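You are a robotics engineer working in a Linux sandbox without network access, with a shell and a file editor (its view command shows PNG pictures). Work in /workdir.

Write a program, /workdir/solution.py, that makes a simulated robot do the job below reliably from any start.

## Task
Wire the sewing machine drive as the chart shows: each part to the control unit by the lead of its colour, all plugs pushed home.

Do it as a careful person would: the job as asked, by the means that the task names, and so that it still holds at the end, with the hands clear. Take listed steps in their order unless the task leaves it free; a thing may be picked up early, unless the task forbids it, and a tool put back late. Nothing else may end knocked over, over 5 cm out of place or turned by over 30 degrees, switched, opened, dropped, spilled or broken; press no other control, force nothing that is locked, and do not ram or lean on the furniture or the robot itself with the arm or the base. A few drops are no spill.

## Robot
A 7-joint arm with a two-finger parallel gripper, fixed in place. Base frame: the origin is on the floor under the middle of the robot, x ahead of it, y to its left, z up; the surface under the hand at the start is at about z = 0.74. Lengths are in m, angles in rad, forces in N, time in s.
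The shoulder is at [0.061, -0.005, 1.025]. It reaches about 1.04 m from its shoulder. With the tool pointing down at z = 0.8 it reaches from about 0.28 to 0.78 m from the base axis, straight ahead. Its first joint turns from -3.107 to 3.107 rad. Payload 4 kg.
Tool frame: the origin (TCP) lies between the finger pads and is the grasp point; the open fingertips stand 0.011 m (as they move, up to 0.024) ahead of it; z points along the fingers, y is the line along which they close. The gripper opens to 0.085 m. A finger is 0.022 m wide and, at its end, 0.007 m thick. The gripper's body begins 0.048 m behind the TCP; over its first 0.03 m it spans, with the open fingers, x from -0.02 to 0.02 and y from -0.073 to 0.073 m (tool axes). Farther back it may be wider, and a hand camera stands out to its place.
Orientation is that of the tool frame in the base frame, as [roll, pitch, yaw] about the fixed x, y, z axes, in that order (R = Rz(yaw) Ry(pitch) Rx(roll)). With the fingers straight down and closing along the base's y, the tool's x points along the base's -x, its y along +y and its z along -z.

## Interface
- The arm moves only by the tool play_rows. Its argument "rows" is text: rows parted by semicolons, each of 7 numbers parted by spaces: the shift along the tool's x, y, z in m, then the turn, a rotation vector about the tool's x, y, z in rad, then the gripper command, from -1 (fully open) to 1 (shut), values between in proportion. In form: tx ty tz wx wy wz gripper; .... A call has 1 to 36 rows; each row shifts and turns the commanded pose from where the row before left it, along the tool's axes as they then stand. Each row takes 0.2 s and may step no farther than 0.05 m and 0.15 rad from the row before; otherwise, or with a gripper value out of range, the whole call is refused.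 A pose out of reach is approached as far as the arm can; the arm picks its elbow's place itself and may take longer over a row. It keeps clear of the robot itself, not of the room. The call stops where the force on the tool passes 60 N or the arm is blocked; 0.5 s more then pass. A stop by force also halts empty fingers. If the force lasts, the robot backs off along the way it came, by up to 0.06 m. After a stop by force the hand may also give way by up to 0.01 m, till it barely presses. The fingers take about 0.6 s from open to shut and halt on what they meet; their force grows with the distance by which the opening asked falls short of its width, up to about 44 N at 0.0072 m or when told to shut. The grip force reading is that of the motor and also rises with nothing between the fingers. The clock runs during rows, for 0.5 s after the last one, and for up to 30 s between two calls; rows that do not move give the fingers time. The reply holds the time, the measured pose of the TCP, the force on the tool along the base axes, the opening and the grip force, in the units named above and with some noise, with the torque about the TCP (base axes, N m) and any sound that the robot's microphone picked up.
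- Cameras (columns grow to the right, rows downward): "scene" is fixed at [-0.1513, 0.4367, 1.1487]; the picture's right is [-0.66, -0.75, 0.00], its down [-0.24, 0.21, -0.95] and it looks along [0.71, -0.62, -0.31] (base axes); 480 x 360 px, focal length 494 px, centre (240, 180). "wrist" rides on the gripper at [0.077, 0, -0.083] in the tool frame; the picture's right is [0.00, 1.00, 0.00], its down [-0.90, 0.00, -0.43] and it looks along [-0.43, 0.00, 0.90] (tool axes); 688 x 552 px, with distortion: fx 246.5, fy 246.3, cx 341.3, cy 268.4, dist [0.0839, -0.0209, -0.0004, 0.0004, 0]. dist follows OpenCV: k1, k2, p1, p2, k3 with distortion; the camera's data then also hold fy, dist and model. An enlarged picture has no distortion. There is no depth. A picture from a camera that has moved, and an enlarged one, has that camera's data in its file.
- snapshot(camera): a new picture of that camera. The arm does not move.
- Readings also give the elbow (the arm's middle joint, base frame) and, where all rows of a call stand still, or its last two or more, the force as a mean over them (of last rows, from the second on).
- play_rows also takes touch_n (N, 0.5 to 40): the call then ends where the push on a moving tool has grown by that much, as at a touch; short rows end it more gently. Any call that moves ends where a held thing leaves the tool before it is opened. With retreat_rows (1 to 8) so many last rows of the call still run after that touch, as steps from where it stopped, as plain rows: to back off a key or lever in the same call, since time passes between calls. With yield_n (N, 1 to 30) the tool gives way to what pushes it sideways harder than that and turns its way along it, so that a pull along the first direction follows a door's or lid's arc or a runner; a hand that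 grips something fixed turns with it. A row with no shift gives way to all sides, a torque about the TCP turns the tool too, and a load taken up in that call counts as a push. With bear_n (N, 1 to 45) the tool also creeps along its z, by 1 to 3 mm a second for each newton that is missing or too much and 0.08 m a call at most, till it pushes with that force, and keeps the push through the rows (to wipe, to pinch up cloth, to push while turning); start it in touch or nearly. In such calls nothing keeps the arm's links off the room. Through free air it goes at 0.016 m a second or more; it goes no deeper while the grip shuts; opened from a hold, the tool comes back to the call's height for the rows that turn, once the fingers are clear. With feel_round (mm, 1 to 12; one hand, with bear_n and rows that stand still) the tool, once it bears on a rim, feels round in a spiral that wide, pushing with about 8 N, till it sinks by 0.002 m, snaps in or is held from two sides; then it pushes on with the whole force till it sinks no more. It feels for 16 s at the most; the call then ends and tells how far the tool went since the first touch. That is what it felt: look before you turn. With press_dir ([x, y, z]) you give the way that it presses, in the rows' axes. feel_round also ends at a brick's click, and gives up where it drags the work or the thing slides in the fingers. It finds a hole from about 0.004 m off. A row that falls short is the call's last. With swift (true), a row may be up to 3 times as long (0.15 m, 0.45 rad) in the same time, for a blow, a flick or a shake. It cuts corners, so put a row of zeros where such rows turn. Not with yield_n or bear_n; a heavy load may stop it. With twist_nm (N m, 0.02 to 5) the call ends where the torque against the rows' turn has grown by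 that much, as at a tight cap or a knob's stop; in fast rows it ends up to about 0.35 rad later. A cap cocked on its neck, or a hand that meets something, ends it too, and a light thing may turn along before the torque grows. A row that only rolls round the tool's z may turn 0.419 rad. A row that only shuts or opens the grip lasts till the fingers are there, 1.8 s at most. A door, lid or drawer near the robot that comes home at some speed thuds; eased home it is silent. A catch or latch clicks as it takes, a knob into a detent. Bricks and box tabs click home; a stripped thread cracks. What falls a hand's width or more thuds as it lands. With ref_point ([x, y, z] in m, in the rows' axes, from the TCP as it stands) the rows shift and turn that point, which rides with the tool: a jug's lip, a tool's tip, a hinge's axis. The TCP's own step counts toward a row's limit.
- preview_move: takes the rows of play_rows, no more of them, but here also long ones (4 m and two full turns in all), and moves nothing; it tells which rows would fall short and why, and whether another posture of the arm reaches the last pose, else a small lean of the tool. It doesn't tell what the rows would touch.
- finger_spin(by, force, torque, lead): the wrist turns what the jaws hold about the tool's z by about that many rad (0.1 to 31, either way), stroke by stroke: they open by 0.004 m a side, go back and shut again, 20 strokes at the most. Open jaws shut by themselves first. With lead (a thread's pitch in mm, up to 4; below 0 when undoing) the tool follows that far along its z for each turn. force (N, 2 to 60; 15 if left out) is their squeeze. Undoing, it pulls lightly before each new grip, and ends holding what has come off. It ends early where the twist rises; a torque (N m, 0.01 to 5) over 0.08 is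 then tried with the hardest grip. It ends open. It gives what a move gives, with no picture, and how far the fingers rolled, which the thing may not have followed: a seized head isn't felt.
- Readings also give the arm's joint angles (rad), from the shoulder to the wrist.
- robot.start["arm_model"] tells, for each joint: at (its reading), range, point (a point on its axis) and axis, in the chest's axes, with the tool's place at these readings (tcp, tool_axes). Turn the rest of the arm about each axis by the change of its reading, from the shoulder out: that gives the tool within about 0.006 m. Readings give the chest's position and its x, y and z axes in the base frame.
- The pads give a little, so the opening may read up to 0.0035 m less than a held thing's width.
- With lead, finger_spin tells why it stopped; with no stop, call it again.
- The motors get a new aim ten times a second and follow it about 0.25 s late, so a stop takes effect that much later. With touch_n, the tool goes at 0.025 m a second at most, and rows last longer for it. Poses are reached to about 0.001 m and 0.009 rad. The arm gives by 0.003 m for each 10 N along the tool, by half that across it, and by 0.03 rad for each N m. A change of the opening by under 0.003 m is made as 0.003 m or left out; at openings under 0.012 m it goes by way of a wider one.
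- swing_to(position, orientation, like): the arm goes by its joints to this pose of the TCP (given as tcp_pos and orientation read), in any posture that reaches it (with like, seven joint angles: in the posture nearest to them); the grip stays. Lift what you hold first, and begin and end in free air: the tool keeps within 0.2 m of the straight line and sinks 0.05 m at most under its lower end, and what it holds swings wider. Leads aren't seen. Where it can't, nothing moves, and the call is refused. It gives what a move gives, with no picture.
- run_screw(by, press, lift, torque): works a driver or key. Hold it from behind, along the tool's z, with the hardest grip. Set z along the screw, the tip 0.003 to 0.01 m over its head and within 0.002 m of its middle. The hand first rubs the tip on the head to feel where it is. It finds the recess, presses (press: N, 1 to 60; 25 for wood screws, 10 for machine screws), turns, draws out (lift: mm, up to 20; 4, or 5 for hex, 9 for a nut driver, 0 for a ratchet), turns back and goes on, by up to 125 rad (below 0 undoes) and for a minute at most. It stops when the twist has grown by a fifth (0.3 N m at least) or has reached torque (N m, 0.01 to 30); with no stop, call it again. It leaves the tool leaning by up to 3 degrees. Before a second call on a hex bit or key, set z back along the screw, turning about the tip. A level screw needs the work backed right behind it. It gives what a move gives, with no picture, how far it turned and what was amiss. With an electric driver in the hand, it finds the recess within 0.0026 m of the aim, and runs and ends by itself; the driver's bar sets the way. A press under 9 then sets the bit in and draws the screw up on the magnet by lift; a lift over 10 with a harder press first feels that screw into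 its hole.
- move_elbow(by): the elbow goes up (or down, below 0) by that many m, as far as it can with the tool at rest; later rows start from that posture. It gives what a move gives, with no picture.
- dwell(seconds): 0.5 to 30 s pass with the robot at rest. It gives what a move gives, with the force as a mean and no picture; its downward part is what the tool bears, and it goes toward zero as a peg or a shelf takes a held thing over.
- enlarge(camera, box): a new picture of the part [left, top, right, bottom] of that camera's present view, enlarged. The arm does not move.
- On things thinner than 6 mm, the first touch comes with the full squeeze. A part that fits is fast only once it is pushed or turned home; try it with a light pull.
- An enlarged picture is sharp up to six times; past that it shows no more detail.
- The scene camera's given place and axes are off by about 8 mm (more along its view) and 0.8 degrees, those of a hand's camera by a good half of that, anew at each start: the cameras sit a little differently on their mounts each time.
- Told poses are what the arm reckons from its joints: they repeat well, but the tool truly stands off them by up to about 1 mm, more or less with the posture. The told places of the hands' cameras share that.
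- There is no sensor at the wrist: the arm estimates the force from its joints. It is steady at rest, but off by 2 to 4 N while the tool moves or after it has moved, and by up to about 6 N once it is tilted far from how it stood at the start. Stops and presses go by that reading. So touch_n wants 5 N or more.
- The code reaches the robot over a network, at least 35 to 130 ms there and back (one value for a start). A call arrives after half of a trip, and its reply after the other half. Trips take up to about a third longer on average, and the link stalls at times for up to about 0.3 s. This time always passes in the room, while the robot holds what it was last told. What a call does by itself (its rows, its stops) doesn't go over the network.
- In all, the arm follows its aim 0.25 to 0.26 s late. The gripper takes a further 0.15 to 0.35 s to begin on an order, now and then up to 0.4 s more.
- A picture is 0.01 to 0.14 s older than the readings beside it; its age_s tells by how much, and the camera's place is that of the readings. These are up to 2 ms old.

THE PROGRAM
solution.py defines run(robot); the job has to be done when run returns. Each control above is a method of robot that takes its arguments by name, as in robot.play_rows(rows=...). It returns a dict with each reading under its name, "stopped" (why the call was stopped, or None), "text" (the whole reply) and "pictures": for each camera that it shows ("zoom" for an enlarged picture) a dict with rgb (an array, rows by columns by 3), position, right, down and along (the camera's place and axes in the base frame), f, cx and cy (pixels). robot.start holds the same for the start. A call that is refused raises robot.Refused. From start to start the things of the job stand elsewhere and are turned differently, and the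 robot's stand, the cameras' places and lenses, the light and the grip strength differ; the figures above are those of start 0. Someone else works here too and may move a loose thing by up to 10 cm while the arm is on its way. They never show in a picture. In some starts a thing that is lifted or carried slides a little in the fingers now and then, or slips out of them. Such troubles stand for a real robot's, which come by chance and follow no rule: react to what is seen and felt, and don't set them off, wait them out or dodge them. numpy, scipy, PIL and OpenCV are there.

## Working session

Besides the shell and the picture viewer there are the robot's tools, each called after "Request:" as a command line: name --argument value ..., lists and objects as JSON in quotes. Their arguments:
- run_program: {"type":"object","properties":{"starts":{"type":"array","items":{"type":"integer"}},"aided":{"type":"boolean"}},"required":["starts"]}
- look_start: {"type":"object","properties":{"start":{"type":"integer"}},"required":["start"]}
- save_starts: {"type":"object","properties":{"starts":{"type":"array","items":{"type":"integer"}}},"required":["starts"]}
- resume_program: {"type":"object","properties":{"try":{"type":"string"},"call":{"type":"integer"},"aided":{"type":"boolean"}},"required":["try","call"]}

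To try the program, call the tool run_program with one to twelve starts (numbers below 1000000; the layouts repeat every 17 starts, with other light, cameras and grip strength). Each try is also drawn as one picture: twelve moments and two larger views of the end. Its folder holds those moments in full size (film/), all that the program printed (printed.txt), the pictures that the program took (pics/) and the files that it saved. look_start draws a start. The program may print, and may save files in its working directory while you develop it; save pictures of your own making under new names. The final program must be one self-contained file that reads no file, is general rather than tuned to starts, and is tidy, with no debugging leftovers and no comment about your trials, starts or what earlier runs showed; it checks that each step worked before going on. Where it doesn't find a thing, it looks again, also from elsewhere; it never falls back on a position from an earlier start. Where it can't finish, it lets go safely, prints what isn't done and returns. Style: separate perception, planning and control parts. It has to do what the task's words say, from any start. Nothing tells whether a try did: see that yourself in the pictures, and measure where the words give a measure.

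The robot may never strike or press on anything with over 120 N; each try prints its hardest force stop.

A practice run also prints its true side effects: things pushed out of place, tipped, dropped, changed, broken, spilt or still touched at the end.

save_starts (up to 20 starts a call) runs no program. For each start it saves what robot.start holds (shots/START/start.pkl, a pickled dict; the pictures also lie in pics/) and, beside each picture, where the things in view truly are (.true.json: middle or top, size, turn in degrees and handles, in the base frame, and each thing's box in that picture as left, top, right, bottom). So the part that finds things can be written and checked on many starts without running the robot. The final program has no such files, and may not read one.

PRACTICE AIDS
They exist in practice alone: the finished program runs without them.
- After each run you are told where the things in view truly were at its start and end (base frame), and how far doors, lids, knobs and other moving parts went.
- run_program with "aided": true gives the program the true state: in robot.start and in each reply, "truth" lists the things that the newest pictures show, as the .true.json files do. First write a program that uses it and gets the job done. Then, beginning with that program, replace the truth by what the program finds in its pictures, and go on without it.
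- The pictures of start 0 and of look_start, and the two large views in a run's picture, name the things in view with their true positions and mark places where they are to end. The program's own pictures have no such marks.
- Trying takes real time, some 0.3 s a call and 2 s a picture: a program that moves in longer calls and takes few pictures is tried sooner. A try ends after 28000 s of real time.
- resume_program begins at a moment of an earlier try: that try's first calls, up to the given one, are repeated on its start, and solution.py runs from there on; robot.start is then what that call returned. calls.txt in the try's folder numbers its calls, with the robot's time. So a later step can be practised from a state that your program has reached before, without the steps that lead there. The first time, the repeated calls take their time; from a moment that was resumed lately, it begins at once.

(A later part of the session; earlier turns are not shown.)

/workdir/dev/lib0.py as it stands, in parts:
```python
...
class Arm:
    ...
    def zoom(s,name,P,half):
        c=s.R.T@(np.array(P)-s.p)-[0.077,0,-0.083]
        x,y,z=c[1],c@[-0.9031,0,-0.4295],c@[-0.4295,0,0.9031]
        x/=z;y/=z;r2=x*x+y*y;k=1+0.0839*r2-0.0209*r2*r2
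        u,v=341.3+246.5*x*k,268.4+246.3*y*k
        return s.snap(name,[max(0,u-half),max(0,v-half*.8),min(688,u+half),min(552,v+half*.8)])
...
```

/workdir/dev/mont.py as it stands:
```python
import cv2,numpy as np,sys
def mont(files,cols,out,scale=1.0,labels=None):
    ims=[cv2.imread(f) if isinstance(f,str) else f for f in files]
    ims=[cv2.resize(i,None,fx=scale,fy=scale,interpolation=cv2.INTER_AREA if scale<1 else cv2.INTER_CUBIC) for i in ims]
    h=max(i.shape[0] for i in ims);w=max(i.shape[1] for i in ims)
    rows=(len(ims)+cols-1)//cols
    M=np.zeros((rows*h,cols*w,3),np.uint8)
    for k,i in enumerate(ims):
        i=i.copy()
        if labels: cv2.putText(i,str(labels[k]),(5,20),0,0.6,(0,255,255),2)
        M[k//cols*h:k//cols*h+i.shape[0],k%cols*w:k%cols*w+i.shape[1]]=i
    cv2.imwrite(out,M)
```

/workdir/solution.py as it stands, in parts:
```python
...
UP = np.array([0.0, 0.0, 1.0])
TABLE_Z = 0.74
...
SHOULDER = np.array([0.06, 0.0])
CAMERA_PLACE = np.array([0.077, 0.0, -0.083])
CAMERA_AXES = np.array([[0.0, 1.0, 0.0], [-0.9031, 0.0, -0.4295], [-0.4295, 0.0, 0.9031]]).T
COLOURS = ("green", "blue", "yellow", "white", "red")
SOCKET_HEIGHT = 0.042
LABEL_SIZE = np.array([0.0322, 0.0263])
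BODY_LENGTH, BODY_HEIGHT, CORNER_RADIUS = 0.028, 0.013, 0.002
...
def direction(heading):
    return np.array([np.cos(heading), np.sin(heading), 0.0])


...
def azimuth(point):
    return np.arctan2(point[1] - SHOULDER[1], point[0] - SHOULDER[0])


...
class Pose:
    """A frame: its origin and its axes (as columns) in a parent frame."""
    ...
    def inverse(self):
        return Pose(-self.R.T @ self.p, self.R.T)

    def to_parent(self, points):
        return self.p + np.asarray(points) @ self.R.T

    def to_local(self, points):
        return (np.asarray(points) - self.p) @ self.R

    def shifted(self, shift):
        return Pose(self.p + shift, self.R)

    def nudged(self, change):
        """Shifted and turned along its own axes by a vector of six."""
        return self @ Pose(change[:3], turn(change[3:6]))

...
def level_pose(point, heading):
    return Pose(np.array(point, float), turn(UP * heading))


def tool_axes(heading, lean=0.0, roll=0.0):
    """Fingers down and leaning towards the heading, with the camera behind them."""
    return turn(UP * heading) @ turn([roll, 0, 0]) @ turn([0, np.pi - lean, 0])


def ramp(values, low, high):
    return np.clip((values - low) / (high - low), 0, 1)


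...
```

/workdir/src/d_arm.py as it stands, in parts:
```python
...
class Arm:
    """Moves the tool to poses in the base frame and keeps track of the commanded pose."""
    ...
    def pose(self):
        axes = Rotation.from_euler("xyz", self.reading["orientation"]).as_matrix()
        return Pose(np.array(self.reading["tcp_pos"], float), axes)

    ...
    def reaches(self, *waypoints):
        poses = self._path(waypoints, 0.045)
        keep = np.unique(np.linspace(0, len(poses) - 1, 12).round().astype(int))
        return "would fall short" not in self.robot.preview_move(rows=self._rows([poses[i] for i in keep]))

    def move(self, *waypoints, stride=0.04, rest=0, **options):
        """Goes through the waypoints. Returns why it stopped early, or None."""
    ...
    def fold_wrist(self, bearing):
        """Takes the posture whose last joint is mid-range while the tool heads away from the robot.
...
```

```bash
cd /workdir; cat > src/b1_view.py <<'E'


# --------------------------------------------------------------------------------------------
# Perception: pictures and colours
# --------------------------------------------------------------------------------------------

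class View:
    """An undistorted picture and the pose of its camera, corrected by the camera's mount error."""

    def __init__(self, picture, mount):
        self.rgb = np.asarray(picture["rgb"], np.float32)
        self.focal = picture["f"]
        self.centre = np.array([picture["cx"], picture["cy"]])
        axes = np.array([picture["right"], picture["down"], picture["along"]]).T
        self.told = Pose(np.array(picture["position"]), Rotation.from_matrix(axes).as_matrix())
        self.camera = self.told.nudged(mount)

    def project(self, points):
        local = self.camera.to_local(points)
        return local[..., :2] / np.maximum(local[..., 2:], 1e-3) * self.focal + self.centre

    def on_plane(self, pixels, origin, normal):
        flat = (np.asarray(pixels) - self.centre) / self.focal
        rays = np.concatenate([flat, np.ones_like(flat[..., :1])], -1) @ self.camera.R.T
        return self.camera.p + rays * ((origin - self.camera.p) @ normal / (rays @ normal))[..., None]

    def shows(self, points):
        pixels = self.project(points)
        return np.all((pixels > 2) & (pixels < np.array(self.rgb.shape[1::-1]) - 3), axis=-1)

    def pixels(self, places):
        return cv2.remap(self.rgb, places.astype(np.float32), None, cv2.INTER_LINEAR,
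                         borderMode=cv2.BORDER_REPLICATE)

    def sample(self, points):
        return self.pixels(self.project(points))


def chroma(rgb):
    """The logarithms of red over green and of blue over green."""
    logs = np.log(rgb + 6)
    return logs[..., 0] - logs[..., 1], logs[..., 2] - logs[..., 1]


def colour_match(rgb, colour):
    """How well each pixel has the colour, from 0 to 1. Any neutral shade passes for white."""
    red, blue = chroma(rgb)
    if colour == "red":
        return ramp(red, 0.30, 0.46) * ramp(blue, -0.35, -0.25)
    if colour == "green":
        return ramp(-red, 0.10, 0.26) * ramp(-blue, 0.02, 0.14)
    if colour == "blue":
        return ramp(blue - red, 0.18, 0.32) * ramp(blue, -0.04, 0.04)
    if colour == "yellow":
        return ramp(-blue, 0.36, 0.50) * ramp(-red, -0.38, -0.28) * ramp(red, -0.2, -0.1)
    return ramp(-np.abs(blue - red), -0.26, -0.16) * ramp(-np.abs(blue + red), -0.3, -0.2)
E
cat > src/b2_labels.py <<'E'


# --------------------------------------------------------------------------------------------
# Perception: the sockets, by their coloured labels
#
# The pose of a face or a socket has x into the device, y to the left and z up.
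# --------------------------------------------------------------------------------------------

def label_blobs(view):
    """Colour and place of every coloured patch that has the size of a label."""
    blobs = []
    for colour in ("green", "blue", "yellow", "red"):
        count, parts = cv2.connectedComponents((colour_match(view.rgb, colour) > 0.5).astype(np.uint8))
        for part in np.flatnonzero(np.bincount(parts.ravel(), minlength=count) > 25)[1:]:
            pixels = np.argwhere(parts == part)[:, ::-1].astype(float)
            centre = view.on_plane(pixels.mean(0), UP * (TABLE_Z + SOCKET_HEIGHT), UP)
            sight = centre - view.camera.p
            facing = level_pose(centre, np.arctan2(sight[1], sight[0]))
            _, width, height = np.ptp(facing.to_local(view.on_plane(pixels, centre, facing.R[:, 0])), axis=0)
            if 0.012 < width < 0.045 and 0.018 < height < 0.08 and np.linalg.norm(sight) < 0.9:
                blobs.append((colour, centre))
    return blobs


def find_control_unit(views):
    """The rough pose of the face on which labels of all colours stand side by side, or None."""
    blobs = []
    for colour, centre in (blob for view in views for blob in label_blobs(view)):
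        if all(np.linalg.norm(centre - other) > 0.02 for _, other in blobs):
            blobs.append((colour, centre))
    colours = np.array([colour for colour, _ in blobs])
    centres = np.array([centre for _, centre in blobs])
    best, most = None, 0
    for a in centres:
        for b in centres:
            face = level_pose((a + b) / 2, np.arctan2(b[1] - a[1], b[0] - a[0]) - np.pi / 2)
            if not 0.11 < np.linalg.norm(b - a) < 0.2 or face.R[:, 0] @ direction(azimuth(face.p)) < 0.5:
                continue
            depth, side, _ = face.to_local(centres).T
            in_row = np.abs(depth) < 0.007
            on_unit = in_row & (np.abs(side) < np.linalg.norm(b - a) / 2 + 0.01)
            support = in_row.sum() + np.linalg.norm(b - a)
            if len(set(colours[on_unit])) == 4 and support > most:
                best, most = face, support
    return best


def face_points(face, sides, heights):
    return face.p + sides[None, :, None] * face.R[:, 1] + heights[:, None, None] * UP


def scan_face(view, face, half_width, half_height=0.016):
    """Colour and pose of each label, a bright field in a dark frame, near this place on a face."""
    cell, band = 0.0004, 4
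    sides = np.arange(-half_width - 0.019, half_width + 0.019, cell)
    heights = np.arange(-half_height - 0.016, half_height + 0.016, cell)
    points = face_points(face, sides, heights)
    picture = view.sample(points)
    value = np.log(picture.max(2) + 20)
    half_x, half_y = np.round(LABEL_SIZE / cell / 2).astype(int)
    upright, level = cv2.blur(value, (band - 1, 2 * half_y - 9)), cv2.blur(value, (2 * half_x - 9, band - 1))
    steps = [np.roll(strip, sign * (half - band // 2), axis) - np.roll(strip, sign * (half + band // 2), axis)
             for strip, half, axis in ((upright, half_x, 1), (level, half_y, 0)) for sign in (-1, 1)]
    score = (np.min(steps, 0) + np.mean(steps, 0)) / 2 * (np.min(steps, 0) > 0.08) * view.shows(points)
    score[:, np.abs(sides) > half_width] = 0
    score[np.abs(heights) > half_height] = 0
    labels = []
    while score.max() > 0.25:
        row, column = np.unravel_index(score.argmax(), score.shape)
        score[:, max(0, column - 2 * half_x):column + 2 * half_x] = 0
        field = picture[row - half_y + band:row + half_y - band, column - half_x + band:column + half_x - band]
        shares = {colour: colour_match(field, colour).mean() for colour in COLOURS}
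        colour = max(shares, key=shares.get)
        if shares[colour] > 0.5:
            labels.append((colour, Pose(points[row, column], face.R)))
    return labels


def label_edges(view, label):
    """Pixels on the four edges of a label's field, and each edge's outward way in the label's axes."""
    pixels, outward = [], []
    across = np.arange(-0.0016, 0.00161, 0.0001)
    half = np.array([0, *LABEL_SIZE]) / 2
    for normal in np.array([[0, 1, 0], [0, -1, 0], [0, 0, 1], [0, 0, -1]], float):
        along = np.abs(normal[[0, 2, 1]])
        lines = normal * (half + across[None, :, None]) + along * half * np.linspace(-0.85, 0.85, 10)[:, None, None]
        value = np.mean([view.sample(label.to_parent(lines + along * shift)).max(2)
                         for shift in np.linspace(-0.0008, 0.0008, 7)], 0)
        for line, fall in zip(lines, -gaussian_filter1d(value, 1.5, axis=1, order=1)):
            weight = np.clip(fall - 0.4 * fall.max(), 0, None)
            if fall.max() > 2 and weight[0] == weight[-1] == 0:
                pixels.append(view.project(label.to_parent(weight @ line / weight.sum())))
                outward.append(normal)
    return np.array(pixels).reshape(-1, 2), np.array(outward).reshape(-1, 3)


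def edge_errors(view, label, edges):
    """How far, in mm, the edges that were seen lie outside those of a label with this pose."""
    pixels, outward = edges
    local = label.to_local(view.on_plane(pixels, label.p, label.R[:, 0]))
    return 1000 * ((local * outward).sum(1) - np.abs(outward[:, 1:]) @ LABEL_SIZE / 2)


def calibrate(views, face):
    """The camera's mount error and the control unit's sockets that best explain all the views."""
    sightings = [(view, colour, label, label_edges(view, label))
                 for view in views for colour, label in scan_face(view, face, 0.12, 0.025)]
    seen = [[label.p for _, name, label, _ in sightings if name == colour] for colour in COLOURS]
    if min(map(len, seen)) < 2 or len(sightings) < 20:
        return None

    def sockets(x):
        return {colour: level_pose(x[7 + 3 * i:10 + 3 * i], x[6]) for i, colour in enumerate(COLOURS)}

    def errors(x):
        poses = sockets(x)
        for view in views:
            view.camera = view.told.nudged(x[:6])
        return np.concatenate([edge_errors(view, poses[colour], edges) for view, colour, _, edges in sightings])

    guess = np.concatenate([np.zeros(6), [face.heading], *(np.median(places, 0) for places in seen)])
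    fit = least_squares(errors, guess, loss="soft_l1", f_scale=0.1, x_scale="jac")
    if np.median(np.abs(fit.fun)) > 0.25:
        return None
    return fit.x[:6], sockets(fit.x)


def measure_socket(view, socket, colour):
    """The exact pose of a socket from one close view, or None if its label isn't there."""
    found = [label for name, label in scan_face(view, socket, 0.012) if name == colour]
    if not found:
        return None
    socket = found[0]
    for _ in range(2):
        edges = label_edges(view, socket)
        if len(edges[0]) < 28:
            return None
        fit = least_squares(lambda x: edge_errors(view, level_pose(x[:3], x[3]), edges),
                            [*socket.p, socket.heading], loss="soft_l1", f_scale=0.05, x_scale="jac")
        socket = level_pose(fit.x[:3], fit.x[3])
    return socket
E
cat > src/c1_views.py <<'E'


# --------------------------------------------------------------------------------------------
# Planning: where the hand may be and where it looks from
#
# The row's frame lies on the table under the middle of the control unit's face.
# --------------------------------------------------------------------------------------------

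LEAN = np.radians(15)
IN_HAND = Pose(np.array([-0.002, 0.0, 0.021]), tool_axes(0, LEAN).T)
CALIBRATION_VIEWS = [(0, 20, 0, 0.27), (-35, 20, 0, 0.25), (-20, 30, 15, 0.21), (0, 5, 25, 0.24),
                     (0, 33, 0, 0.22), (0, 5, -25, 0.24), (20, 30, -15, 0.21), (35, 20, 0, 0.25)]


def hand_points(opening):
    """Corners of the fingers, the gripper's body and the camera, in the tool's frame."""
    half = opening / 2
    boxes = [(-0.011, 0.011, half + 0.007, 0.024), (-0.011, 0.011, half + 0.013, 0.008),
             (-0.012, 0.012, half + 0.027, -0.02), (-0.02, 0.02, half + 0.045, -0.048),
             (-0.02, 0.02, 0.073, -0.07), (-0.055, -0.033, 0.015, -0.085), (0.069, 0.097, 0.016, -0.085),
             (-0.038, 0.038, 0.038, -0.10), (-0.04, 0.08, 0.048, -0.14), (-0.045, 0.045, 0.045, -0.22)]
    return np.array([[x, side * y, z] for back, front, y, z in boxes for x in (back, front) for side in (-1, 1)])


def room_to_devices(tool, opening, row):
    """How far the hand stays in front of the devices, whose upper parts stand back."""
    depth, _, height = row.to_local(tool.to_parent(hand_points(opening))).T
    return np.min(np.interp(height, [0.095, 0.1, 0.15, 0.16, 0.28, 0.29], [0, 0.012, 0.012, 0.022, 0.022, 1]) - depth)


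def viewpoint(target, axes, distance, above_fingers=0.0):
    """The tool pose that puts the target at this distance, so many rad above the picture's middle."""
    sight = CAMERA_AXES @ [0, -np.sin(above_fingers), np.cos(above_fingers)]
    return Pose(target - axes @ (CAMERA_PLACE + distance * sight), axes)


def seated_pose(socket):
    return Pose(socket.to_parent([-BODY_LENGTH / 2, 0, 0]), socket.R)


def socket_viewpoint(socket):
    """Close to the pose in which the hand will hold the plug there, so that both share their errors."""
    return (seated_pose(socket) @ IN_HAND.inverse()).shifted(socket.R @ [-0.02, 0, 0.02])
E
cat >> src/d_arm.py <<'E'


class Eye:
    """Takes enlarged pictures with the hand's camera."""

    def __init__(self, arm):
        self.arm = arm
        self.mount = np.zeros(6)

    def enlarge(self, box):
        reply = self.arm.robot.enlarge(camera="wrist", box=[int(round(edge)) for edge in box])
        return View(reply["pictures"]["zoom"], self.mount)

    def look_at(self, points):
        """A picture that is just large enough to show the points."""
        lens = self.arm.robot.start["pictures"]["wrist"]
        local = (self.arm.pose @ Pose(CAMERA_PLACE, CAMERA_AXES).nudged(self.mount)).to_local(points)
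        flat = local[:, :2] / np.maximum(local[:, 2:], 0.02)
        radius = np.minimum((flat ** 2).sum(1, keepdims=True), 2.5)
        pixels = flat * (1 + 0.0839 * radius - 0.0209 * radius ** 2) * lens["f"] + [lens["cx"], lens["cy"]]
        size = np.array(lens["rgb"].shape[1::-1])
        low, high = np.clip(pixels.min(0), 0, size), np.clip(pixels.max(0), 0, size)
        half = size / 2 * np.clip(np.max((high - low) / size), 1 / 6, 1)
        middle = np.clip((low + high) / 2, half, size - half)
        return self.enlarge([*(middle - half), *(middle + half)])
E
cat > src/e1_sockets.py <<'E'


# --------------------------------------------------------------------------------------------
# The job
# --------------------------------------------------------------------------------------------

class GiveUp(Exception):
    """The job can't go on."""


def box_corners(pose, half):
    return pose.to_parent(np.array([[x, y, z] for x in (-1, 1) for y in (-1, 1) for z in (-1, 1)]) * half)


def find_row(arm, eye):
    """Calibrates the camera on the control unit. Returns the row's frame and the unit's sockets."""
    for bearing in (0.2, -0.4, 0.8, -1.0, 1.4, 0.0, 0.5):
        arm.move(Pose(np.append(arm.aim.p[:2], 1.06), arm.aim.R),
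                 Pose(np.append(SHOULDER, 1.06) + 0.38 * direction(bearing), tool_axes(bearing, 0.42)), rest=1)
        face = find_control_unit([eye.enlarge([0, 40, 400, 360]), eye.enlarge([288, 40, 688, 360])])
        if face is None:
            continue
        views = []
        for heading, lean, roll, distance in CALIBRATION_VIEWS:
            axes = tool_axes(face.heading + np.radians(heading), np.radians(lean), np.radians(roll))
            tool = viewpoint(face.p, axes, distance, 0.05)
            if arm.reaches(tool) and not arm.move(tool, rest=2):
                views.append(eye.look_at(box_corners(face, [0, 0.125, 0.035])))
        result = calibrate(views, face)
        if result:
            eye.mount, sockets = result
            middle = np.mean([socket.p for socket in sockets.values()], 0)
            return level_pose([*middle[:2], TABLE_Z], sockets["red"].heading), sockets
    raise GiveUp("the control unit wasn't found")


def find_parts(arm, eye, row):
    """The rough poses of the parts' sockets, left and right of the control unit."""
    parts = {}
    for distance, sides in ((0.3, (0.26, -0.27)), (0.24, (-0.4, -0.2, 0.2, 0.4, 0.55, -0.55))):
        for side in sides:
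            face = Pose(row.to_parent([0, side, SOCKET_HEIGHT]), row.R)
            tool = viewpoint(face.p, tool_axes(row.heading, np.radians(20)), distance, 0.1)
            if len(parts) == len(COLOURS) or not arm.reaches(tool) or arm.move(tool, rest=1):
                continue
            for colour, label in scan_face(eye.look_at(box_corners(face, [0, 0.19, 0.03])), face, 0.17):
                if abs(row.to_local(label.p)[1]) > 0.12:
                    parts.setdefault(colour, label)
    return parts


def measure_sockets(arm, eye, row, rough):
    """Looks at each socket from close by, one after another along the row."""
    exact = {}
    for key, socket in sorted(rough.items(), key=lambda item: row.to_local(item[1].p)[1]):
        for shift in ([0, 0, 0], [-0.02, 0, 0.03], [-0.04, 0, 0.01]):
            arm.move(socket_viewpoint(socket).shifted(row.R @ shift), rest=3)
            found = measure_socket(eye.look_at(box_corners(socket, [0, 0.03, 0.028])), socket, key[0])
            if found is not None:
                exact[key] = found
                break
    return exact
E
cat > dev/hook.py <<'E'


import builtins, pickle, time, traceback
_log = open("log.txt", "w", buffering=1)
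def log(*a):
    np.set_printoptions(suppress=True, linewidth=220, precision=4)
    builtins.print(*a, file=_log)
E
cat > /tmp/t.py <<'E'
def run(robot):
    arm=Arm(robot);eye=Eye(arm)
    arm.fold_wrist(0.2)
    t=time.process_time()
    row,ctl=find_row(arm,eye)
    log('mount',eye.mount,'row',row.p,np.degrees(row.heading),arm.reading['clock'],time.process_time()-t)
    parts=find_parts(arm,eye,row)
    rough={(c,'unit'):s for c,s in ctl.items()}|{(c,'part'):s for c,s in parts.items()}
    ex=measure_sockets(arm,eye,row,rough)
    for k in rough:
        log(k,row.to_local(rough[k].p)*1000,*( [row.to_local(ex[k].p)*1000,np.degrees(ex[k].heading-row.heading).round(2)] if k in ex else []))
    print(len(ex),arm.reading['clock'])
    pickle.dump((eye.mount,(row.p,row.R),{k:(v.p,v.R) for k,v in ex.items()}),open('row.pkl','wb'))
    for side in (0.3,0.0,-0.3):
        tool=viewpoint(row.to_parent([-0.15,side,0]),tool_axes(row.heading,0),0.31,0.3)
        log(side,arm.move(tool,rest=1),arm.reading['joint angles'])
        eye.enlarge([150,0,538,311])
E
cat > build.sh <<'E'
#!/bin/bash
# build.sh [extra files appended for practice]
cd /workdir; cat src/[a-z]*.py "$@" > solution.py; python -m py_compile solution.py
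E
chmod +x build.sh; ./build.sh dev/hook.py /tmp/t.py
cat > dev/replay.py <<'E'
import sys,glob,json,pickle,cv2,numpy as np,types
sys.path.insert(0,'/workdir/dev')
from mont import mont
np.set_printoptions(suppress=True,linewidth=220,precision=4)
S=types.ModuleType('S');sys.modules['S']=S
exec(compile(''.join(open(f).read() for f in sorted(glob.glob('/workdir/src/[a-z]*.py'))),'S','exec'),S.__dict__)
def pic(f):
    d=json.load(open(f[:-4]+'.json'));d['rgb']=cv2.imread(f)[:,:,::-1];return d
def zooms(run): return sorted(glob.glob(f'/workdir/runs/{run}/pics/*zoom.png'),key=lambda f:int(f.split('/')[-1].split('_')[0]))
def rowof(run):
    m,r,ex=pickle.load(open(f'/workdir/runs/{run}/row.pkl','rb'));return m,S.Pose(*r),{k:S.Pose(*v) for k,v in ex.items()}
E
python - <<'E'
import sys;sys.path.insert(0,'dev')
from replay import *
for d in ['015_start1','015_start8','015_start11','015_start28','012_start3','012_start13']:
    V=[S.View(pic(f),np.zeros(6)) for f in zooms(d)[:2]]
    f=S.find_control_unit(V);print(d,[len(S.label_blobs(v)) for v in V],f and (f.p,np.degrees(f.heading)))
    if f: print([(c,(f.to_local(l.p)*1000).round(0)[1:].tolist()) for v in V for c,l in S.scan_face(v,f,0.45)])
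E
```

```text
015_start1 [7, 2] (array([ 0.576 , -0.1319,  0.782 ]), np.float64(0.5879619077373593))
[('yellow', [0.0, -1.0]), ('white', [-43.0, -1.0]), ('blue', [188.0, -0.0]), ('blue', [43.0, -1.0]), ('green', [85.0, -1.0]), ('yellow', [-178.0, -2.0]), ('red', [-85.0, -1.0]), ('green', [339.0, -0.0])]
015_start8 [3, 10] (array([0.5368, 0.3498, 0.782 ]), np.float64(45.638736329073346))
[('white', [-364.0, -7.0]), ('white', [-41.0, -2.0]), ('yellow', [-173.0, -5.0]), ('yellow', [1.0, -2.0]), ('blue', [183.0, 1.0]), ('blue', [43.0, -1.0]), ('white', [-364.0, -7.0]), ('green', [84.0, -0.0]), ('red', [-83.0, -3.0])]
015_start11 [2, 8] (array([0.5966, 0.3459, 0.782 ]), np.float64(44.6037638115649))
[('yellow', [-174.0, -2.0]), ('blue', [183.0, -0.0]), ('white', [-42.0, -1.0]), ('yellow', [-1.0, -1.0]), ('blue', [41.0, -0.0]), ('green', [83.0, -0.0])]
015_start28 [3, 9] (array([0.6012, 0.3482, 0.782 ]), np.float64(46.19929885776595))
[('red', [-281.0, -5.0]), ('white', [-374.0, -6.0]), ('white', [-42.0, -2.0]), ('yellow', [0.0, -2.0]), ('blue', [185.0, 1.0]), ('blue', [43.0, -1.0]), ('yellow', [-178.0, -4.0]), ('green', [85.0, -0.0]), ('red', [-85.0, -2.0]), ('red', [-281.0, -5.0])]
012_start3 [5, 11] (array([0.5988, 0.2791, 0.782 ]), np.float64(46.30510643367108))
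[('yellow', [-176.0, -3.0]), ('white', [-369.0, -4.0]), ('white', [-43.0, -2.0]), ('yellow', [-176.0, -3.0]), ('yellow', [-1.0, -1.0]), ('blue', [183.0, 0.0]), ('blue', [41.0, -0.0]), ('green', [83.0, -0.0]), ('red', [-85.0, -2.0])]
012_start13 [1, 8] (array([0.5264, 0.3506, 0.782 ]), np.float64(45.45596763185681))
[('white', [-369.0, -0.0]), ('white', [-43.0, -1.0]), ('yellow', [-177.0, -1.0]), ('yellow', [-1.0, -1.0]), ('blue', [186.0, -0.0]), ('blue', [42.0, -0.0]), ('green', [84.0, -0.0]), ('white', [-369.0, -1.0]), ('red', [-85.0, -0.0])]
```

Request:
run_program --starts '[0,1,4,8,29,33]'

```text
start 0: the program ran to its end; ended at 117 s after 110 calls; force stops 0; side effects: none; picture: runs/016_start0/film.png
truly, at the start (base frame, m): green lead middle [0.446, -0.425, 0.743]; green plug middle [0.39, -0.296, 0.746], turned 14.0 degrees; green plug middle [0.434, -0.284, 0.746], turned 14.0 degrees; blue lead middle [0.332, -0.365, 0.743]; blue plug middle [0.303, -0.225, 0.746], turned 2.0 degrees; blue plug middle [0.349, -0.224, 0.746], turned 2.0 degrees; yellow lead middle [0.409, -0.016, 0.743]; yellow plug middle [0.369, -0.149, 0.746], turned 166.0 degrees; yellow plug middle [0.413, -0.16, 0.746], turned 166.0 degrees; white lead middle [0.465, 0.156, 0.743]; white plug middle [0.462, 0.017, 0.746], turned -172.0 degrees; white plug middle [0.507, 0.023, 0.746], turned -172.0 degrees; red lead middle [0.542, -0.388, 0.743]; red plug middle [0.493, -0.273, 0.746], turned 35.0 degrees; red plug middle [0.531, -0.246, 0.746], turned 35.0 degrees; wiring chart middle [0.823, -0.114, 0.873], turned -85.0 degrees
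truly, at the end (base frame, m): green lead middle [0.446, -0.425, 0.743]; green plug middle [0.39, -0.296, 0.746], turned 14.0 degrees; green plug middle [0.434, -0.284, 0.746], turned 14.0 degrees; blue lead middle [0.332, -0.365, 0.743]; blue plug middle [0.303, -0.225, 0.746], turned 2.0 degrees; blue plug middle [0.349, -0.224, 0.746], turned 2.0 degrees; yellow lead middle [0.409, -0.016, 0.743]; yellow plug middle [0.369, -0.149, 0.746], turned 166.0 degrees; yellow plug middle [0.413, -0.16, 0.746], turned 166.0 degrees; white lead middle [0.465, 0.156, 0.743]; white plug middle [0.462, 0.017, 0.746], turned -172.0 degrees; white plug middle [0.507, 0.023, 0.746], turned -172.0 degrees; red lead middle [0.542, -0.388, 0.743]; red plug middle [0.493, -0.273, 0.746], turned 35.0 degrees; red plug middle [0.531, -0.246, 0.746], turned 35.0 degrees
8 109.6

start 1: the program ran to its end; ended at 84 s after 73 calls; force stops 0; side effects: none; picture: runs/016_start1/film.png
truly, at the start (base frame, m): green lead middle [0.473, -0.532, 0.744]; green plug middle [0.448, -0.388, 0.746], turned 0.0 degrees; green plug middle [0.503, -0.396, 0.747], turned 2.0 degrees; blue lead middle [0.305, -0.31, 0.743]; blue plug middle [0.31, -0.168, 0.746], turned -12.0 degrees; blue plug middle [0.355, -0.177, 0.746], turned -12.0 degrees; yellow lead middle [0.304, 0.168, 0.743]; yellow plug middle [0.348, 0.033, 0.746], turned -152.0 degrees; yellow plug middle [0.388, 0.055, 0.746], turned -152.0 degrees; white lead middle [0.46, 0.015, 0.743]; white plug middle [0.483, -0.125, 0.746], turned -154.0 degrees; white plug middle [0.524, -0.105, 0.746], turned -154.0 degrees; red lead middle [0.493, -0.384, 0.743]; red plug middle [0.461, -0.249, 0.746],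 turned 3.0 degrees; red plug middle [0.507, -0.244, 0.746], turned 3.0 degrees
truly, at the end (base frame, m): green lead middle [0.473, -0.532, 0.744]; green plug middle [0.448, -0.388, 0.746], turned 0.0 degrees; green plug middle [0.503, -0.396, 0.747], turned 2.0 degrees; blue lead middle [0.305, -0.31, 0.743]; blue plug middle [0.31, -0.168, 0.746], turned -12.0 degrees; blue plug middle [0.355, -0.177, 0.746], turned -12.0 degrees; yellow lead middle [0.304, 0.168, 0.743]; yellow plug middle [0.348, 0.033, 0.746], turned -152.0 degrees; yellow plug middle [0.388, 0.055, 0.746], turned -152.0 degrees; white lead middle [0.46, 0.015, 0.743]; white plug middle [0.483, -0.125, 0.746], turned -154.0 degrees; white plug middle [0.524, -0.105, 0.746], turned -154.0 degrees; red lead middle [0.493, -0.384, 0.743]; red plug middle [0.461, -0.249, 0.746], turned 3.0 degrees; red plug middle [0.507, -0.244, 0.746], turned 3.0 degrees
9 77.2

start 4: the program crashed; ended at 123 s after 121 calls; force stops 0; side effects: none; picture: runs/016_start4/film.png
truly, at the start (base frame, m): green lead middle [0.637, 0.114, 0.745]; green plug middle [0.513, 0.188, 0.747], turned 50.0 degrees; green plug middle [0.533, 0.198, 0.751], turned 65.0 degrees; blue lead middle [0.585, 0.022, 0.743]; blue plug middle [0.468, 0.102, 0.746], turned 46.0 degrees; blue plug middle [0.499, 0.135, 0.746], turned 46.0 degrees; yellow lead middle [0.327, 0.313, 0.743]; yellow plug middle [0.406, 0.196, 0.746], turned -136.0 degrees; yellow plug middle [0.44, 0.228, 0.746], turned -136.0 degrees; white lead middle [0.354, 0.441, 0.743]; white plug middle [0.46, 0.349, 0.746], turned -121.0 degrees; white plug middle [0.484, 0.389, 0.746], turned -121.0 degrees; red lead middle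 [0.579, 0.166, 0.743]; red plug middle [0.496, 0.28, 0.746], turned 26.0 degrees; red plug middle [0.539, 0.297, 0.746], turned 31.0 degrees
truly, at the end (base frame, m): green lead middle [0.637, 0.114, 0.745]; green plug middle [0.513, 0.188, 0.747], turned 50.0 degrees; green plug middle [0.533, 0.198, 0.751], turned 65.0 degrees; blue lead middle [0.585, 0.022, 0.743]; blue plug middle [0.468, 0.102, 0.746], turned 46.0 degrees; blue plug middle [0.499, 0.135, 0.746], turned 46.0 degrees; yellow lead middle [0.327, 0.313, 0.743]; yellow plug middle [0.406, 0.196, 0.746], turned -136.0 degrees; yellow plug middle [0.44, 0.228, 0.746], turned -136.0 degrees; white lead middle [0.354, 0.441, 0.743]; white plug middle [0.46, 0.349, 0.746], turned -121.0 degrees; white plug middle [0.484, 0.389, 0.746], turned -121.0 degrees; red lead middle [0.579, 0.166, 0.743]; red plug middle [0.496, 0.28, 0.746], turned 26.0 degrees; red plug middle [0.539, 0.297, 0.746], turned 31.0 degrees; wiring chart middle [0.713, 0.6, 0.873], turned -40.0 degrees
Traceback (most recent call last):
  File "solution.py", line 551, in run
    row,ctl=find_row(arm,eye)
            ~~~~~~~~^^^^^^^^^
  File "solution.py", line 511, in find_row
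    raise GiveUp("the control unit wasn't found")
<run_path>.GiveUp: the control unit wasn't found

start 8: the program ran to its end; ended at 97 s after 85 calls; force stops 0; side effects: none; picture: runs/016_start8/film.png
truly, at the start (base frame, m): green lead middle [0.702, 0.034, 0.743]; green plug middle [0.568, 0.079, 0.746], turned 62.0 degrees; green plug middle [0.59, 0.12, 0.746], turned 62.0 degrees; blue lead middle [0.484, 0.094, 0.743]; blue plug middle [0.365, 0.172, 0.746], turned 47.0 degrees; blue plug middle [0.396, 0.206, 0.746], turned 47.0 degrees; yellow lead middle [0.344, 0.323, 0.743]; yellow plug middle [0.43, 0.238, 0.746], turned -154.0 degrees; yellow plug middle [0.471, 0.258, 0.746], turned -154.0 degrees; white lead middle [0.233, 0.444, 0.743]; white plug middle [0.336, 0.349, 0.746], turned -123.0 degrees; white plug middle [0.361, 0.388, 0.746], turned -123.0 degrees; red lead middle [0.57, 0.077, 0.747]; red plug middle [0.515, 0.204, 0.746], turned 13.0 degrees; red plug middle [0.56, 0.214, 0.746], turned 13.0 degrees
truly, at the end (base frame, m): green lead middle [0.702, 0.034, 0.743]; green plug middle [0.568, 0.079, 0.746], turned 62.0 degrees; green plug middle [0.59, 0.12, 0.746], turned 62.0 degrees; blue lead middle [0.484, 0.094, 0.743]; blue plug middle [0.365, 0.172, 0.746], turned 47.0 degrees; blue plug middle [0.396, 0.206, 0.746], turned 47.0 degrees; yellow lead middle [0.344, 0.323, 0.743]; yellow plug middle [0.43, 0.238, 0.746], turned -154.0 degrees; yellow plug middle [0.471, 0.258, 0.746], turned -154.0 degrees; white lead middle [0.233, 0.444, 0.743]; white plug middle [0.336, 0.349, 0.746], turned -123.0 degrees; white plug middle [0.361, 0.388, 0.746], turned -123.0 degrees; red lead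 middle [0.57, 0.077, 0.747]; red plug middle [0.515, 0.204, 0.746], turned 13.0 degrees; red plug middle [0.56, 0.214, 0.746], turned 13.0 degrees
8 89.3

start 29: the program ran to its end; ended at 91 s after 80 calls; force stops 0; side effects: none; picture: runs/016_start29/film.png
truly, at the start (base frame, m): green lead middle [0.432, -0.32, 0.743]; green plug middle [0.4, -0.18, 0.746], turned 7.0 degrees; green plug middle [0.419, -0.185, 0.746], turned 16.0 degrees; blue lead middle [0.281, -0.334, 0.742]; blue plug middle [0.304, -0.194, 0.746], turned -19.0 degrees; blue plug middle [0.348, -0.208, 0.746], turned -19.0 degrees; yellow lead middle [0.432, 0.045, 0.743]; yellow plug middle [0.356, -0.074, 0.746], turned 160.0 degrees; yellow plug middle [0.398, -0.094, 0.746], turned 156.0 degrees; white lead middle [0.432, 0.139, 0.745]; white plug middle [0.482, 0.01, 0.747], turned -148.0 degrees; white plug middle [0.517, 0.026, 0.747], turned -153.0 degrees; red lead middle [0.498, -0.227, 0.743]; red plug middle [0.503, -0.09, 0.746], turned -5.0 degrees; red plug middle [0.549, -0.094, 0.746], turned -14.0 degrees
truly, at the end (base frame, m): green lead middle [0.432, -0.32, 0.743]; green plug middle [0.4, -0.18, 0.746], turned 7.0 degrees; green plug middle [0.419, -0.185, 0.746], turned 16.0 degrees; blue lead middle [0.281, -0.334, 0.742]; blue plug middle [0.304, -0.194, 0.746], turned -19.0 degrees; blue plug middle [0.348, -0.208, 0.746], turned -19.0 degrees; yellow lead middle [0.432, 0.045, 0.743]; yellow plug middle [0.356, -0.074, 0.746], turned 160.0 degrees; yellow plug middle [0.398, -0.094, 0.746], turned 156.0 degrees; white lead middle [0.432, 0.139, 0.745]; white plug middle [0.482, 0.01, 0.747], turned -148.0 degrees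; white plug middle [0.517, 0.026, 0.747], turned -153.0 degrees; red lead middle [0.498, -0.227, 0.743]; red plug middle [0.503, -0.09, 0.746], turned -5.0 degrees; red plug middle [0.549, -0.094, 0.746], turned -14.0 degrees
8 84.4

start 33: the program crashed; ended at 116 s after 97 calls; force stops 0; side effects: none; picture: runs/016_start33/film.png
truly, at the start (base frame, m): green lead middle [0.655, 0.119, 0.743]; green plug middle [0.559, 0.223, 0.746], turned 33.0 degrees; green plug middle [0.597, 0.248, 0.746], turned 33.0 degrees; blue lead middle [0.534, 0.147, 0.743]; blue plug middle [0.407, 0.179, 0.746], turned 85.0 degrees; blue plug middle [0.412, 0.225, 0.746], turned 85.0 degrees; yellow lead middle [0.298, 0.424, 0.743]; yellow plug middle [0.358, 0.295, 0.746], turned -146.0 degrees; yellow plug middle [0.396, 0.322, 0.746], turned -146.0 degrees; white lead middle [0.286, 0.549, 0.743]; white plug middle [0.399, 0.475, 0.746], turned -113.0 degrees; white plug middle [0.421, 0.503, 0.746], turned -114.0 degrees; red lead middle [0.601, 0.212, 0.744]; red plug middle [0.498, 0.3, 0.746], turned 43.0 degrees; red plug middle [0.531, 0.331, 0.746], turned 43.0 degrees
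truly, at the end (base frame, m): green lead middle [0.655, 0.119, 0.743]; green plug middle [0.597, 0.248, 0.746], turned 33.0 degrees; blue lead middle [0.534, 0.147, 0.743]; blue plug middle [0.407, 0.179, 0.746], turned 85.0 degrees; blue plug middle [0.412, 0.225, 0.746], turned 85.0 degrees; yellow lead middle [0.298, 0.424, 0.743]; yellow plug middle [0.358, 0.295, 0.746], turned -146.0 degrees; yellow plug middle [0.396, 0.322, 0.746], turned -146.0 degrees; white lead middle [0.286, 0.549, 0.743]; white plug middle [0.399, 0.475, 0.746], turned -113.0 degrees; white plug middle [0.421, 0.503, 0.746], turned -114.0 degrees; red lead middle [0.601, 0.212, 0.744]; red plug middle [0.498, 0.3, 0.746], turned 43.0 degrees; red plug middle [0.531, 0.331, 0.746], turned 43.0 degrees; wiring chart middle [0.694, 0.645, 0.873], turned -38.0 degrees
Traceback (most recent call last):
  File "solution.py", line 551, in run
    row,ctl=find_row(arm,eye)
            ~~~~~~~~^^^^^^^^^
  File "solution.py", line 511, in find_row
    raise GiveUp("the control unit wasn't found")
<run_path>.GiveUp: the control unit wasn't found
```

```bash
cd /workdir; cat runs/016_start0/log.txt runs/016_start8/log.txt; python - <<'E'
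import sys;sys.path.insert(0,'dev')
from replay import *
for d in ['016_start4','016_start33']:
    Z=zooms(d)
    V=[S.View(pic(f),np.zeros(6)) for f in Z[:10]]
    f=S.find_control_unit(V[:2]);print(d,len(Z),f and (f.p,np.degrees(f.heading)))
    for v in V[2:]: print([(c[0],(f.to_local(l.p)*1000).round(0)[1:].tolist()) for c,l in S.scan_face(v,f,0.12,0.025)])
mont(zooms('016_start4')[2:10],4,'dev/m1.png',0.6)
E
```

```text
mount [ 0.0056 -0.0029  0.0075  0.0024  0.0009  0.0034] row [ 0.5728 -0.1306  0.74  ] -0.02534114583317955 68.5 1.530673099
('green', 'unit') [-0.108  83.8672 41.5079] [ 0.8995 83.9848 40.4821] -0.13
('blue', 'unit') [-0.1048 41.9129 41.4877] [ 0.5592 41.8885 40.7579] -0.24
('yellow', 'unit') [-0.1113 -0.0327 41.4647] [ 0.6155 -0.1209 40.5408] -0.13
('white', 'unit') [ -0.184  -41.8182  41.5481] [  0.5875 -42.1126  40.8491] -0.17
('red', 'unit') [  0.5081 -83.9292  40.8653]
('blue', 'part') [  0.  185.   40.8] [  0.6063 184.9602  40.777 ] -0.09
('green', 'part') [  0.  335.   40.8] [  0.3821 334.7786  40.9892] -0.62
('yellow', 'part') [   0.  -175.4   41.6] [   0.5807 -175.159    40.7982] -0.12
('red', 'part') [  -0.  -275.4   42. ]
('white', 'part') [   0.  -364.6   41.6] [   0.6752 -364.8929   40.8697] -0.11
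0.3 None [-0.19, 0.513, -0.895, 1.669, -2.709, -1.164, -0.808]
0.0 None [-0.937, 0.49, -0.904, 1.703, -2.726, -1.152, -0.077]
-0.3 None [-1.162, 0.85, -0.805, 1.045, -2.567, -1.452, 0.49]
mount [-0.0008 -0.0016 -0.0087 -0.0021 -0.0066  0.0007] row [0.5318 0.3488 0.74  ] 44.70031593714006 43.5 0.902080269
('green', 'unit') [-0.1952 83.974  41.8308] [ 0.4435 84.2366 40.7631] 0.02
('blue', 'unit') [-0.0928 42.0024 41.6916] [ 0.2811 41.9896 41.1469] 0.04
('yellow', 'unit') [ 0.0001 -0.0015 41.5547] [ 0.5954 -0.0541 40.827 ] -0.04
('white', 'unit') [  0.1901 -42.038   41.3136] [  0.6161 -42.3409  41.1774] -0.03
('red', 'unit') [  0.0978 -83.9369  41.2228]
('blue', 'part') [ -0.  184.2  40. ] [ -0.7261 185.0059  41.2512] 0.04
('green', 'part') [ -0.  335.   40.4] [ -1.6812 335.3984  41.3172] 0.06
('white', 'part') [   0.  -364.6   43.2] [   2.4938 -364.9587   41.1987] -0.04
('yellow', 'part') [   0.  -175.8   42.8] [   1.5392 -174.9094   41.0917] -0.03
0.3 None [0.672, 0.77, -1.054, 1.363, -2.485, -1.375, -0.939]
0.0 None [-0.044, 0.737, -1.161, 1.511, -2.466, -1.344, -0.394]
-0.3 None [-0.283, 0.976, -1.072, 0.946, -2.334, -1.583, 0.271]
016_start4 46 (array([0.5695, 0.3845, 0.782 ]), np.float64(45.758434647333125))
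[('w', [-41.0, -1.0]), ('y', [1.0, -0.0]), ('b', [43.0, 1.0]), ('g', [84.0, 1.0])]
[('y', [-1.0, -1.0]), ('w', [-43.0, -2.0]), ('b', [41.0, -1.0]), ('g', [83.0, -0.0])]
[('y', [-0.0, -1.0]), ('w', [-42.0, -1.0]), ('g', [83.0, 0.0]), ('b', [42.0, -0.0])]
[('w', [-41.0, -2.0]), ('y', [1.0, -1.0]), ('b', [42.0, 0.0])]
[('w', [-41.0, -0.0]), ('y', [1.0, 0.0]), ('b', [42.0, 1.0]), ('g', [83.0, 1.0])]
[('y', [1.0, -0.0]), ('w', [-42.0, -1.0]), ('b', [43.0, 1.0]), ('g', [84.0, 2.0])]
[('y', [1.0, 1.0]), ('w', [-41.0, 0.0]), ('b', [42.0, 1.0]), ('g', [84.0, 1.0])]
[('y', [1.0, 0.0]), ('b', [43.0, 1.0]), ('g', [83.0, 1.0])]
016_start33 38 (array([0.5012, 0.4562, 0.782 ]), np.float64(49.056211808080455))
[('y', [-1.0, -4.0]), ('b', [42.0, -1.0]), ('g', [83.0, 3.0])]
[('g', [85.0, 1.0]), ('b', [41.0, -3.0])]
[('b', [43.0, -2.0]), ('y', [-1.0, -4.0]), ('g', [85.0, 0.0])]
[('y', [3.0, -7.0])]
[('y', [-1.0, -3.0]), ('b', [43.0, -1.0]), ('g', [84.0, 1.0])]
[('g', [85.0, 5.0]), ('b', [42.0, 1.0])]
[('y', [1.0, -1.0]), ('b', [43.0, 1.0])]
[('y', [2.0, -3.0])]
```

View /workdir/dev/m1.png

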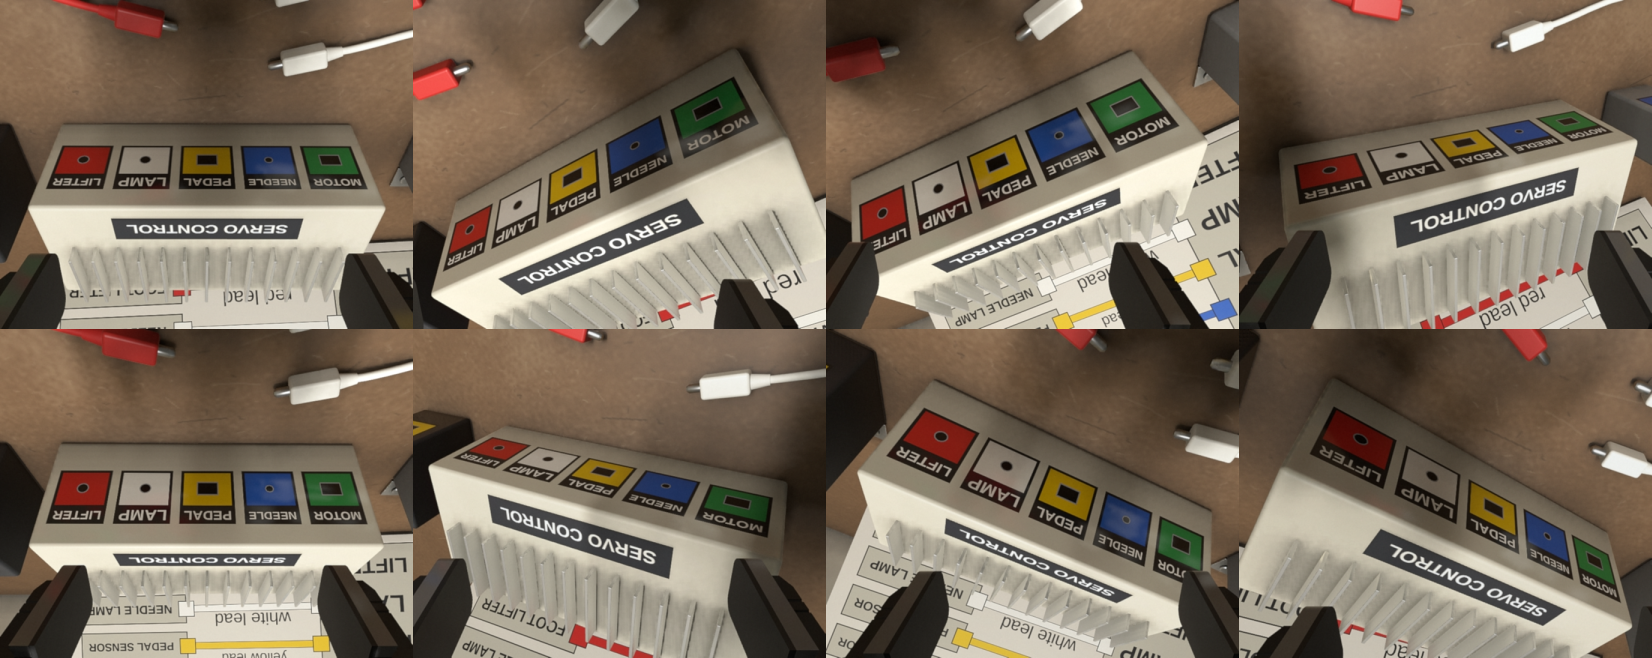

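```bash
cd /workdir; python - <<'E'
import sys;sys.path.insert(0,'dev')
from replay import *
import itertools
for d in ['016_start4','016_start33','016_start1','016_start0']:
    Z=zooms(d)
    V=[S.View(pic(f),np.zeros(6)) for f in Z[:10]]
    f=S.find_control_unit(V[:2])
    for v in V[2:7:4]:
        out=[]
        for j,c in enumerate(S.COLOURS):
            P=S.face_points(f,np.linspace(-.011,-.008,4)+0.084-0.042*j,np.linspace(-.006,.004,5))
            rgb=np.median(v.sample(P).reshape(-1,3),0);out.append(c[0]+str(rgb.astype(int))+str(np.round(S.chroma(rgb),2)))
        print(d,*out)
mont(zooms('016_start33')[:8],4,'dev/m1.png',0.6)
E
```

```text
016_start4 g[35 79 34][-0.73 -0.73] b[26 45 85][-0.46  0.57] y[114  86   4][ 0.27 -2.22] w[142 132 117][ 0.07 -0.11] r[130  29  19][ 1.36 -0.32]
016_start4 g[47 95 51][-0.63 -0.56] b[ 31  57 110][-0.54  0.6 ] y[138 105   4][ 0.26 -2.37] w[164 154 141][ 0.06 -0.08] r[136  29  20][ 1.39 -0.31]
016_start33 g[ 84 113  73][-0.29 -0.41] b[33 51 92][-0.39  0.54] y[125  89   2][ 0.32 -2.39] w[151 134 112][ 0.12 -0.17] r[141  29  18][ 1.43 -0.38]
016_start33 g[ 59 101  55][-0.5  -0.56] b[ 32  57 104][-0.51  0.56] y[136  98   3][ 0.31 -2.45] w[168 152 132][ 0.1  -0.14] r[145  24  14][ 1.62 -0.39]
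016_start1 g[ 65 143  70][-0.75 -0.67] b[ 54  89 161][-0.45  0.56] y[217 167  14][ 0.25 -2.12] w[248 234 214][ 0.06 -0.09] r[235  58  43][ 1.31 -0.26]
016_start1 g[ 68 162  79][-0.81 -0.68] b[ 81 117 199][-0.35  0.51] y[237 187  18][ 0.23 -2.06] w[254 254 239][ 0.   -0.06] r[237  49  38][ 1.48 -0.22]
016_start0 g[119 106  89][ 0.11 -0.16] b[74 65 54][ 0.12 -0.17] y[60 45  6][ 0.24 -1.39] w[130 117 104][ 0.11 -0.11] r[120  16  11][ 1.71 -0.26]
016_start0 g[136 123 105][ 0.1  -0.15] b[84 76 63][ 0.1  -0.17] y[84 61  5][ 0.3  -1.76] w[154 141 128][ 0.08 -0.09] r[131  22  16][ 1.59 -0.21]
```

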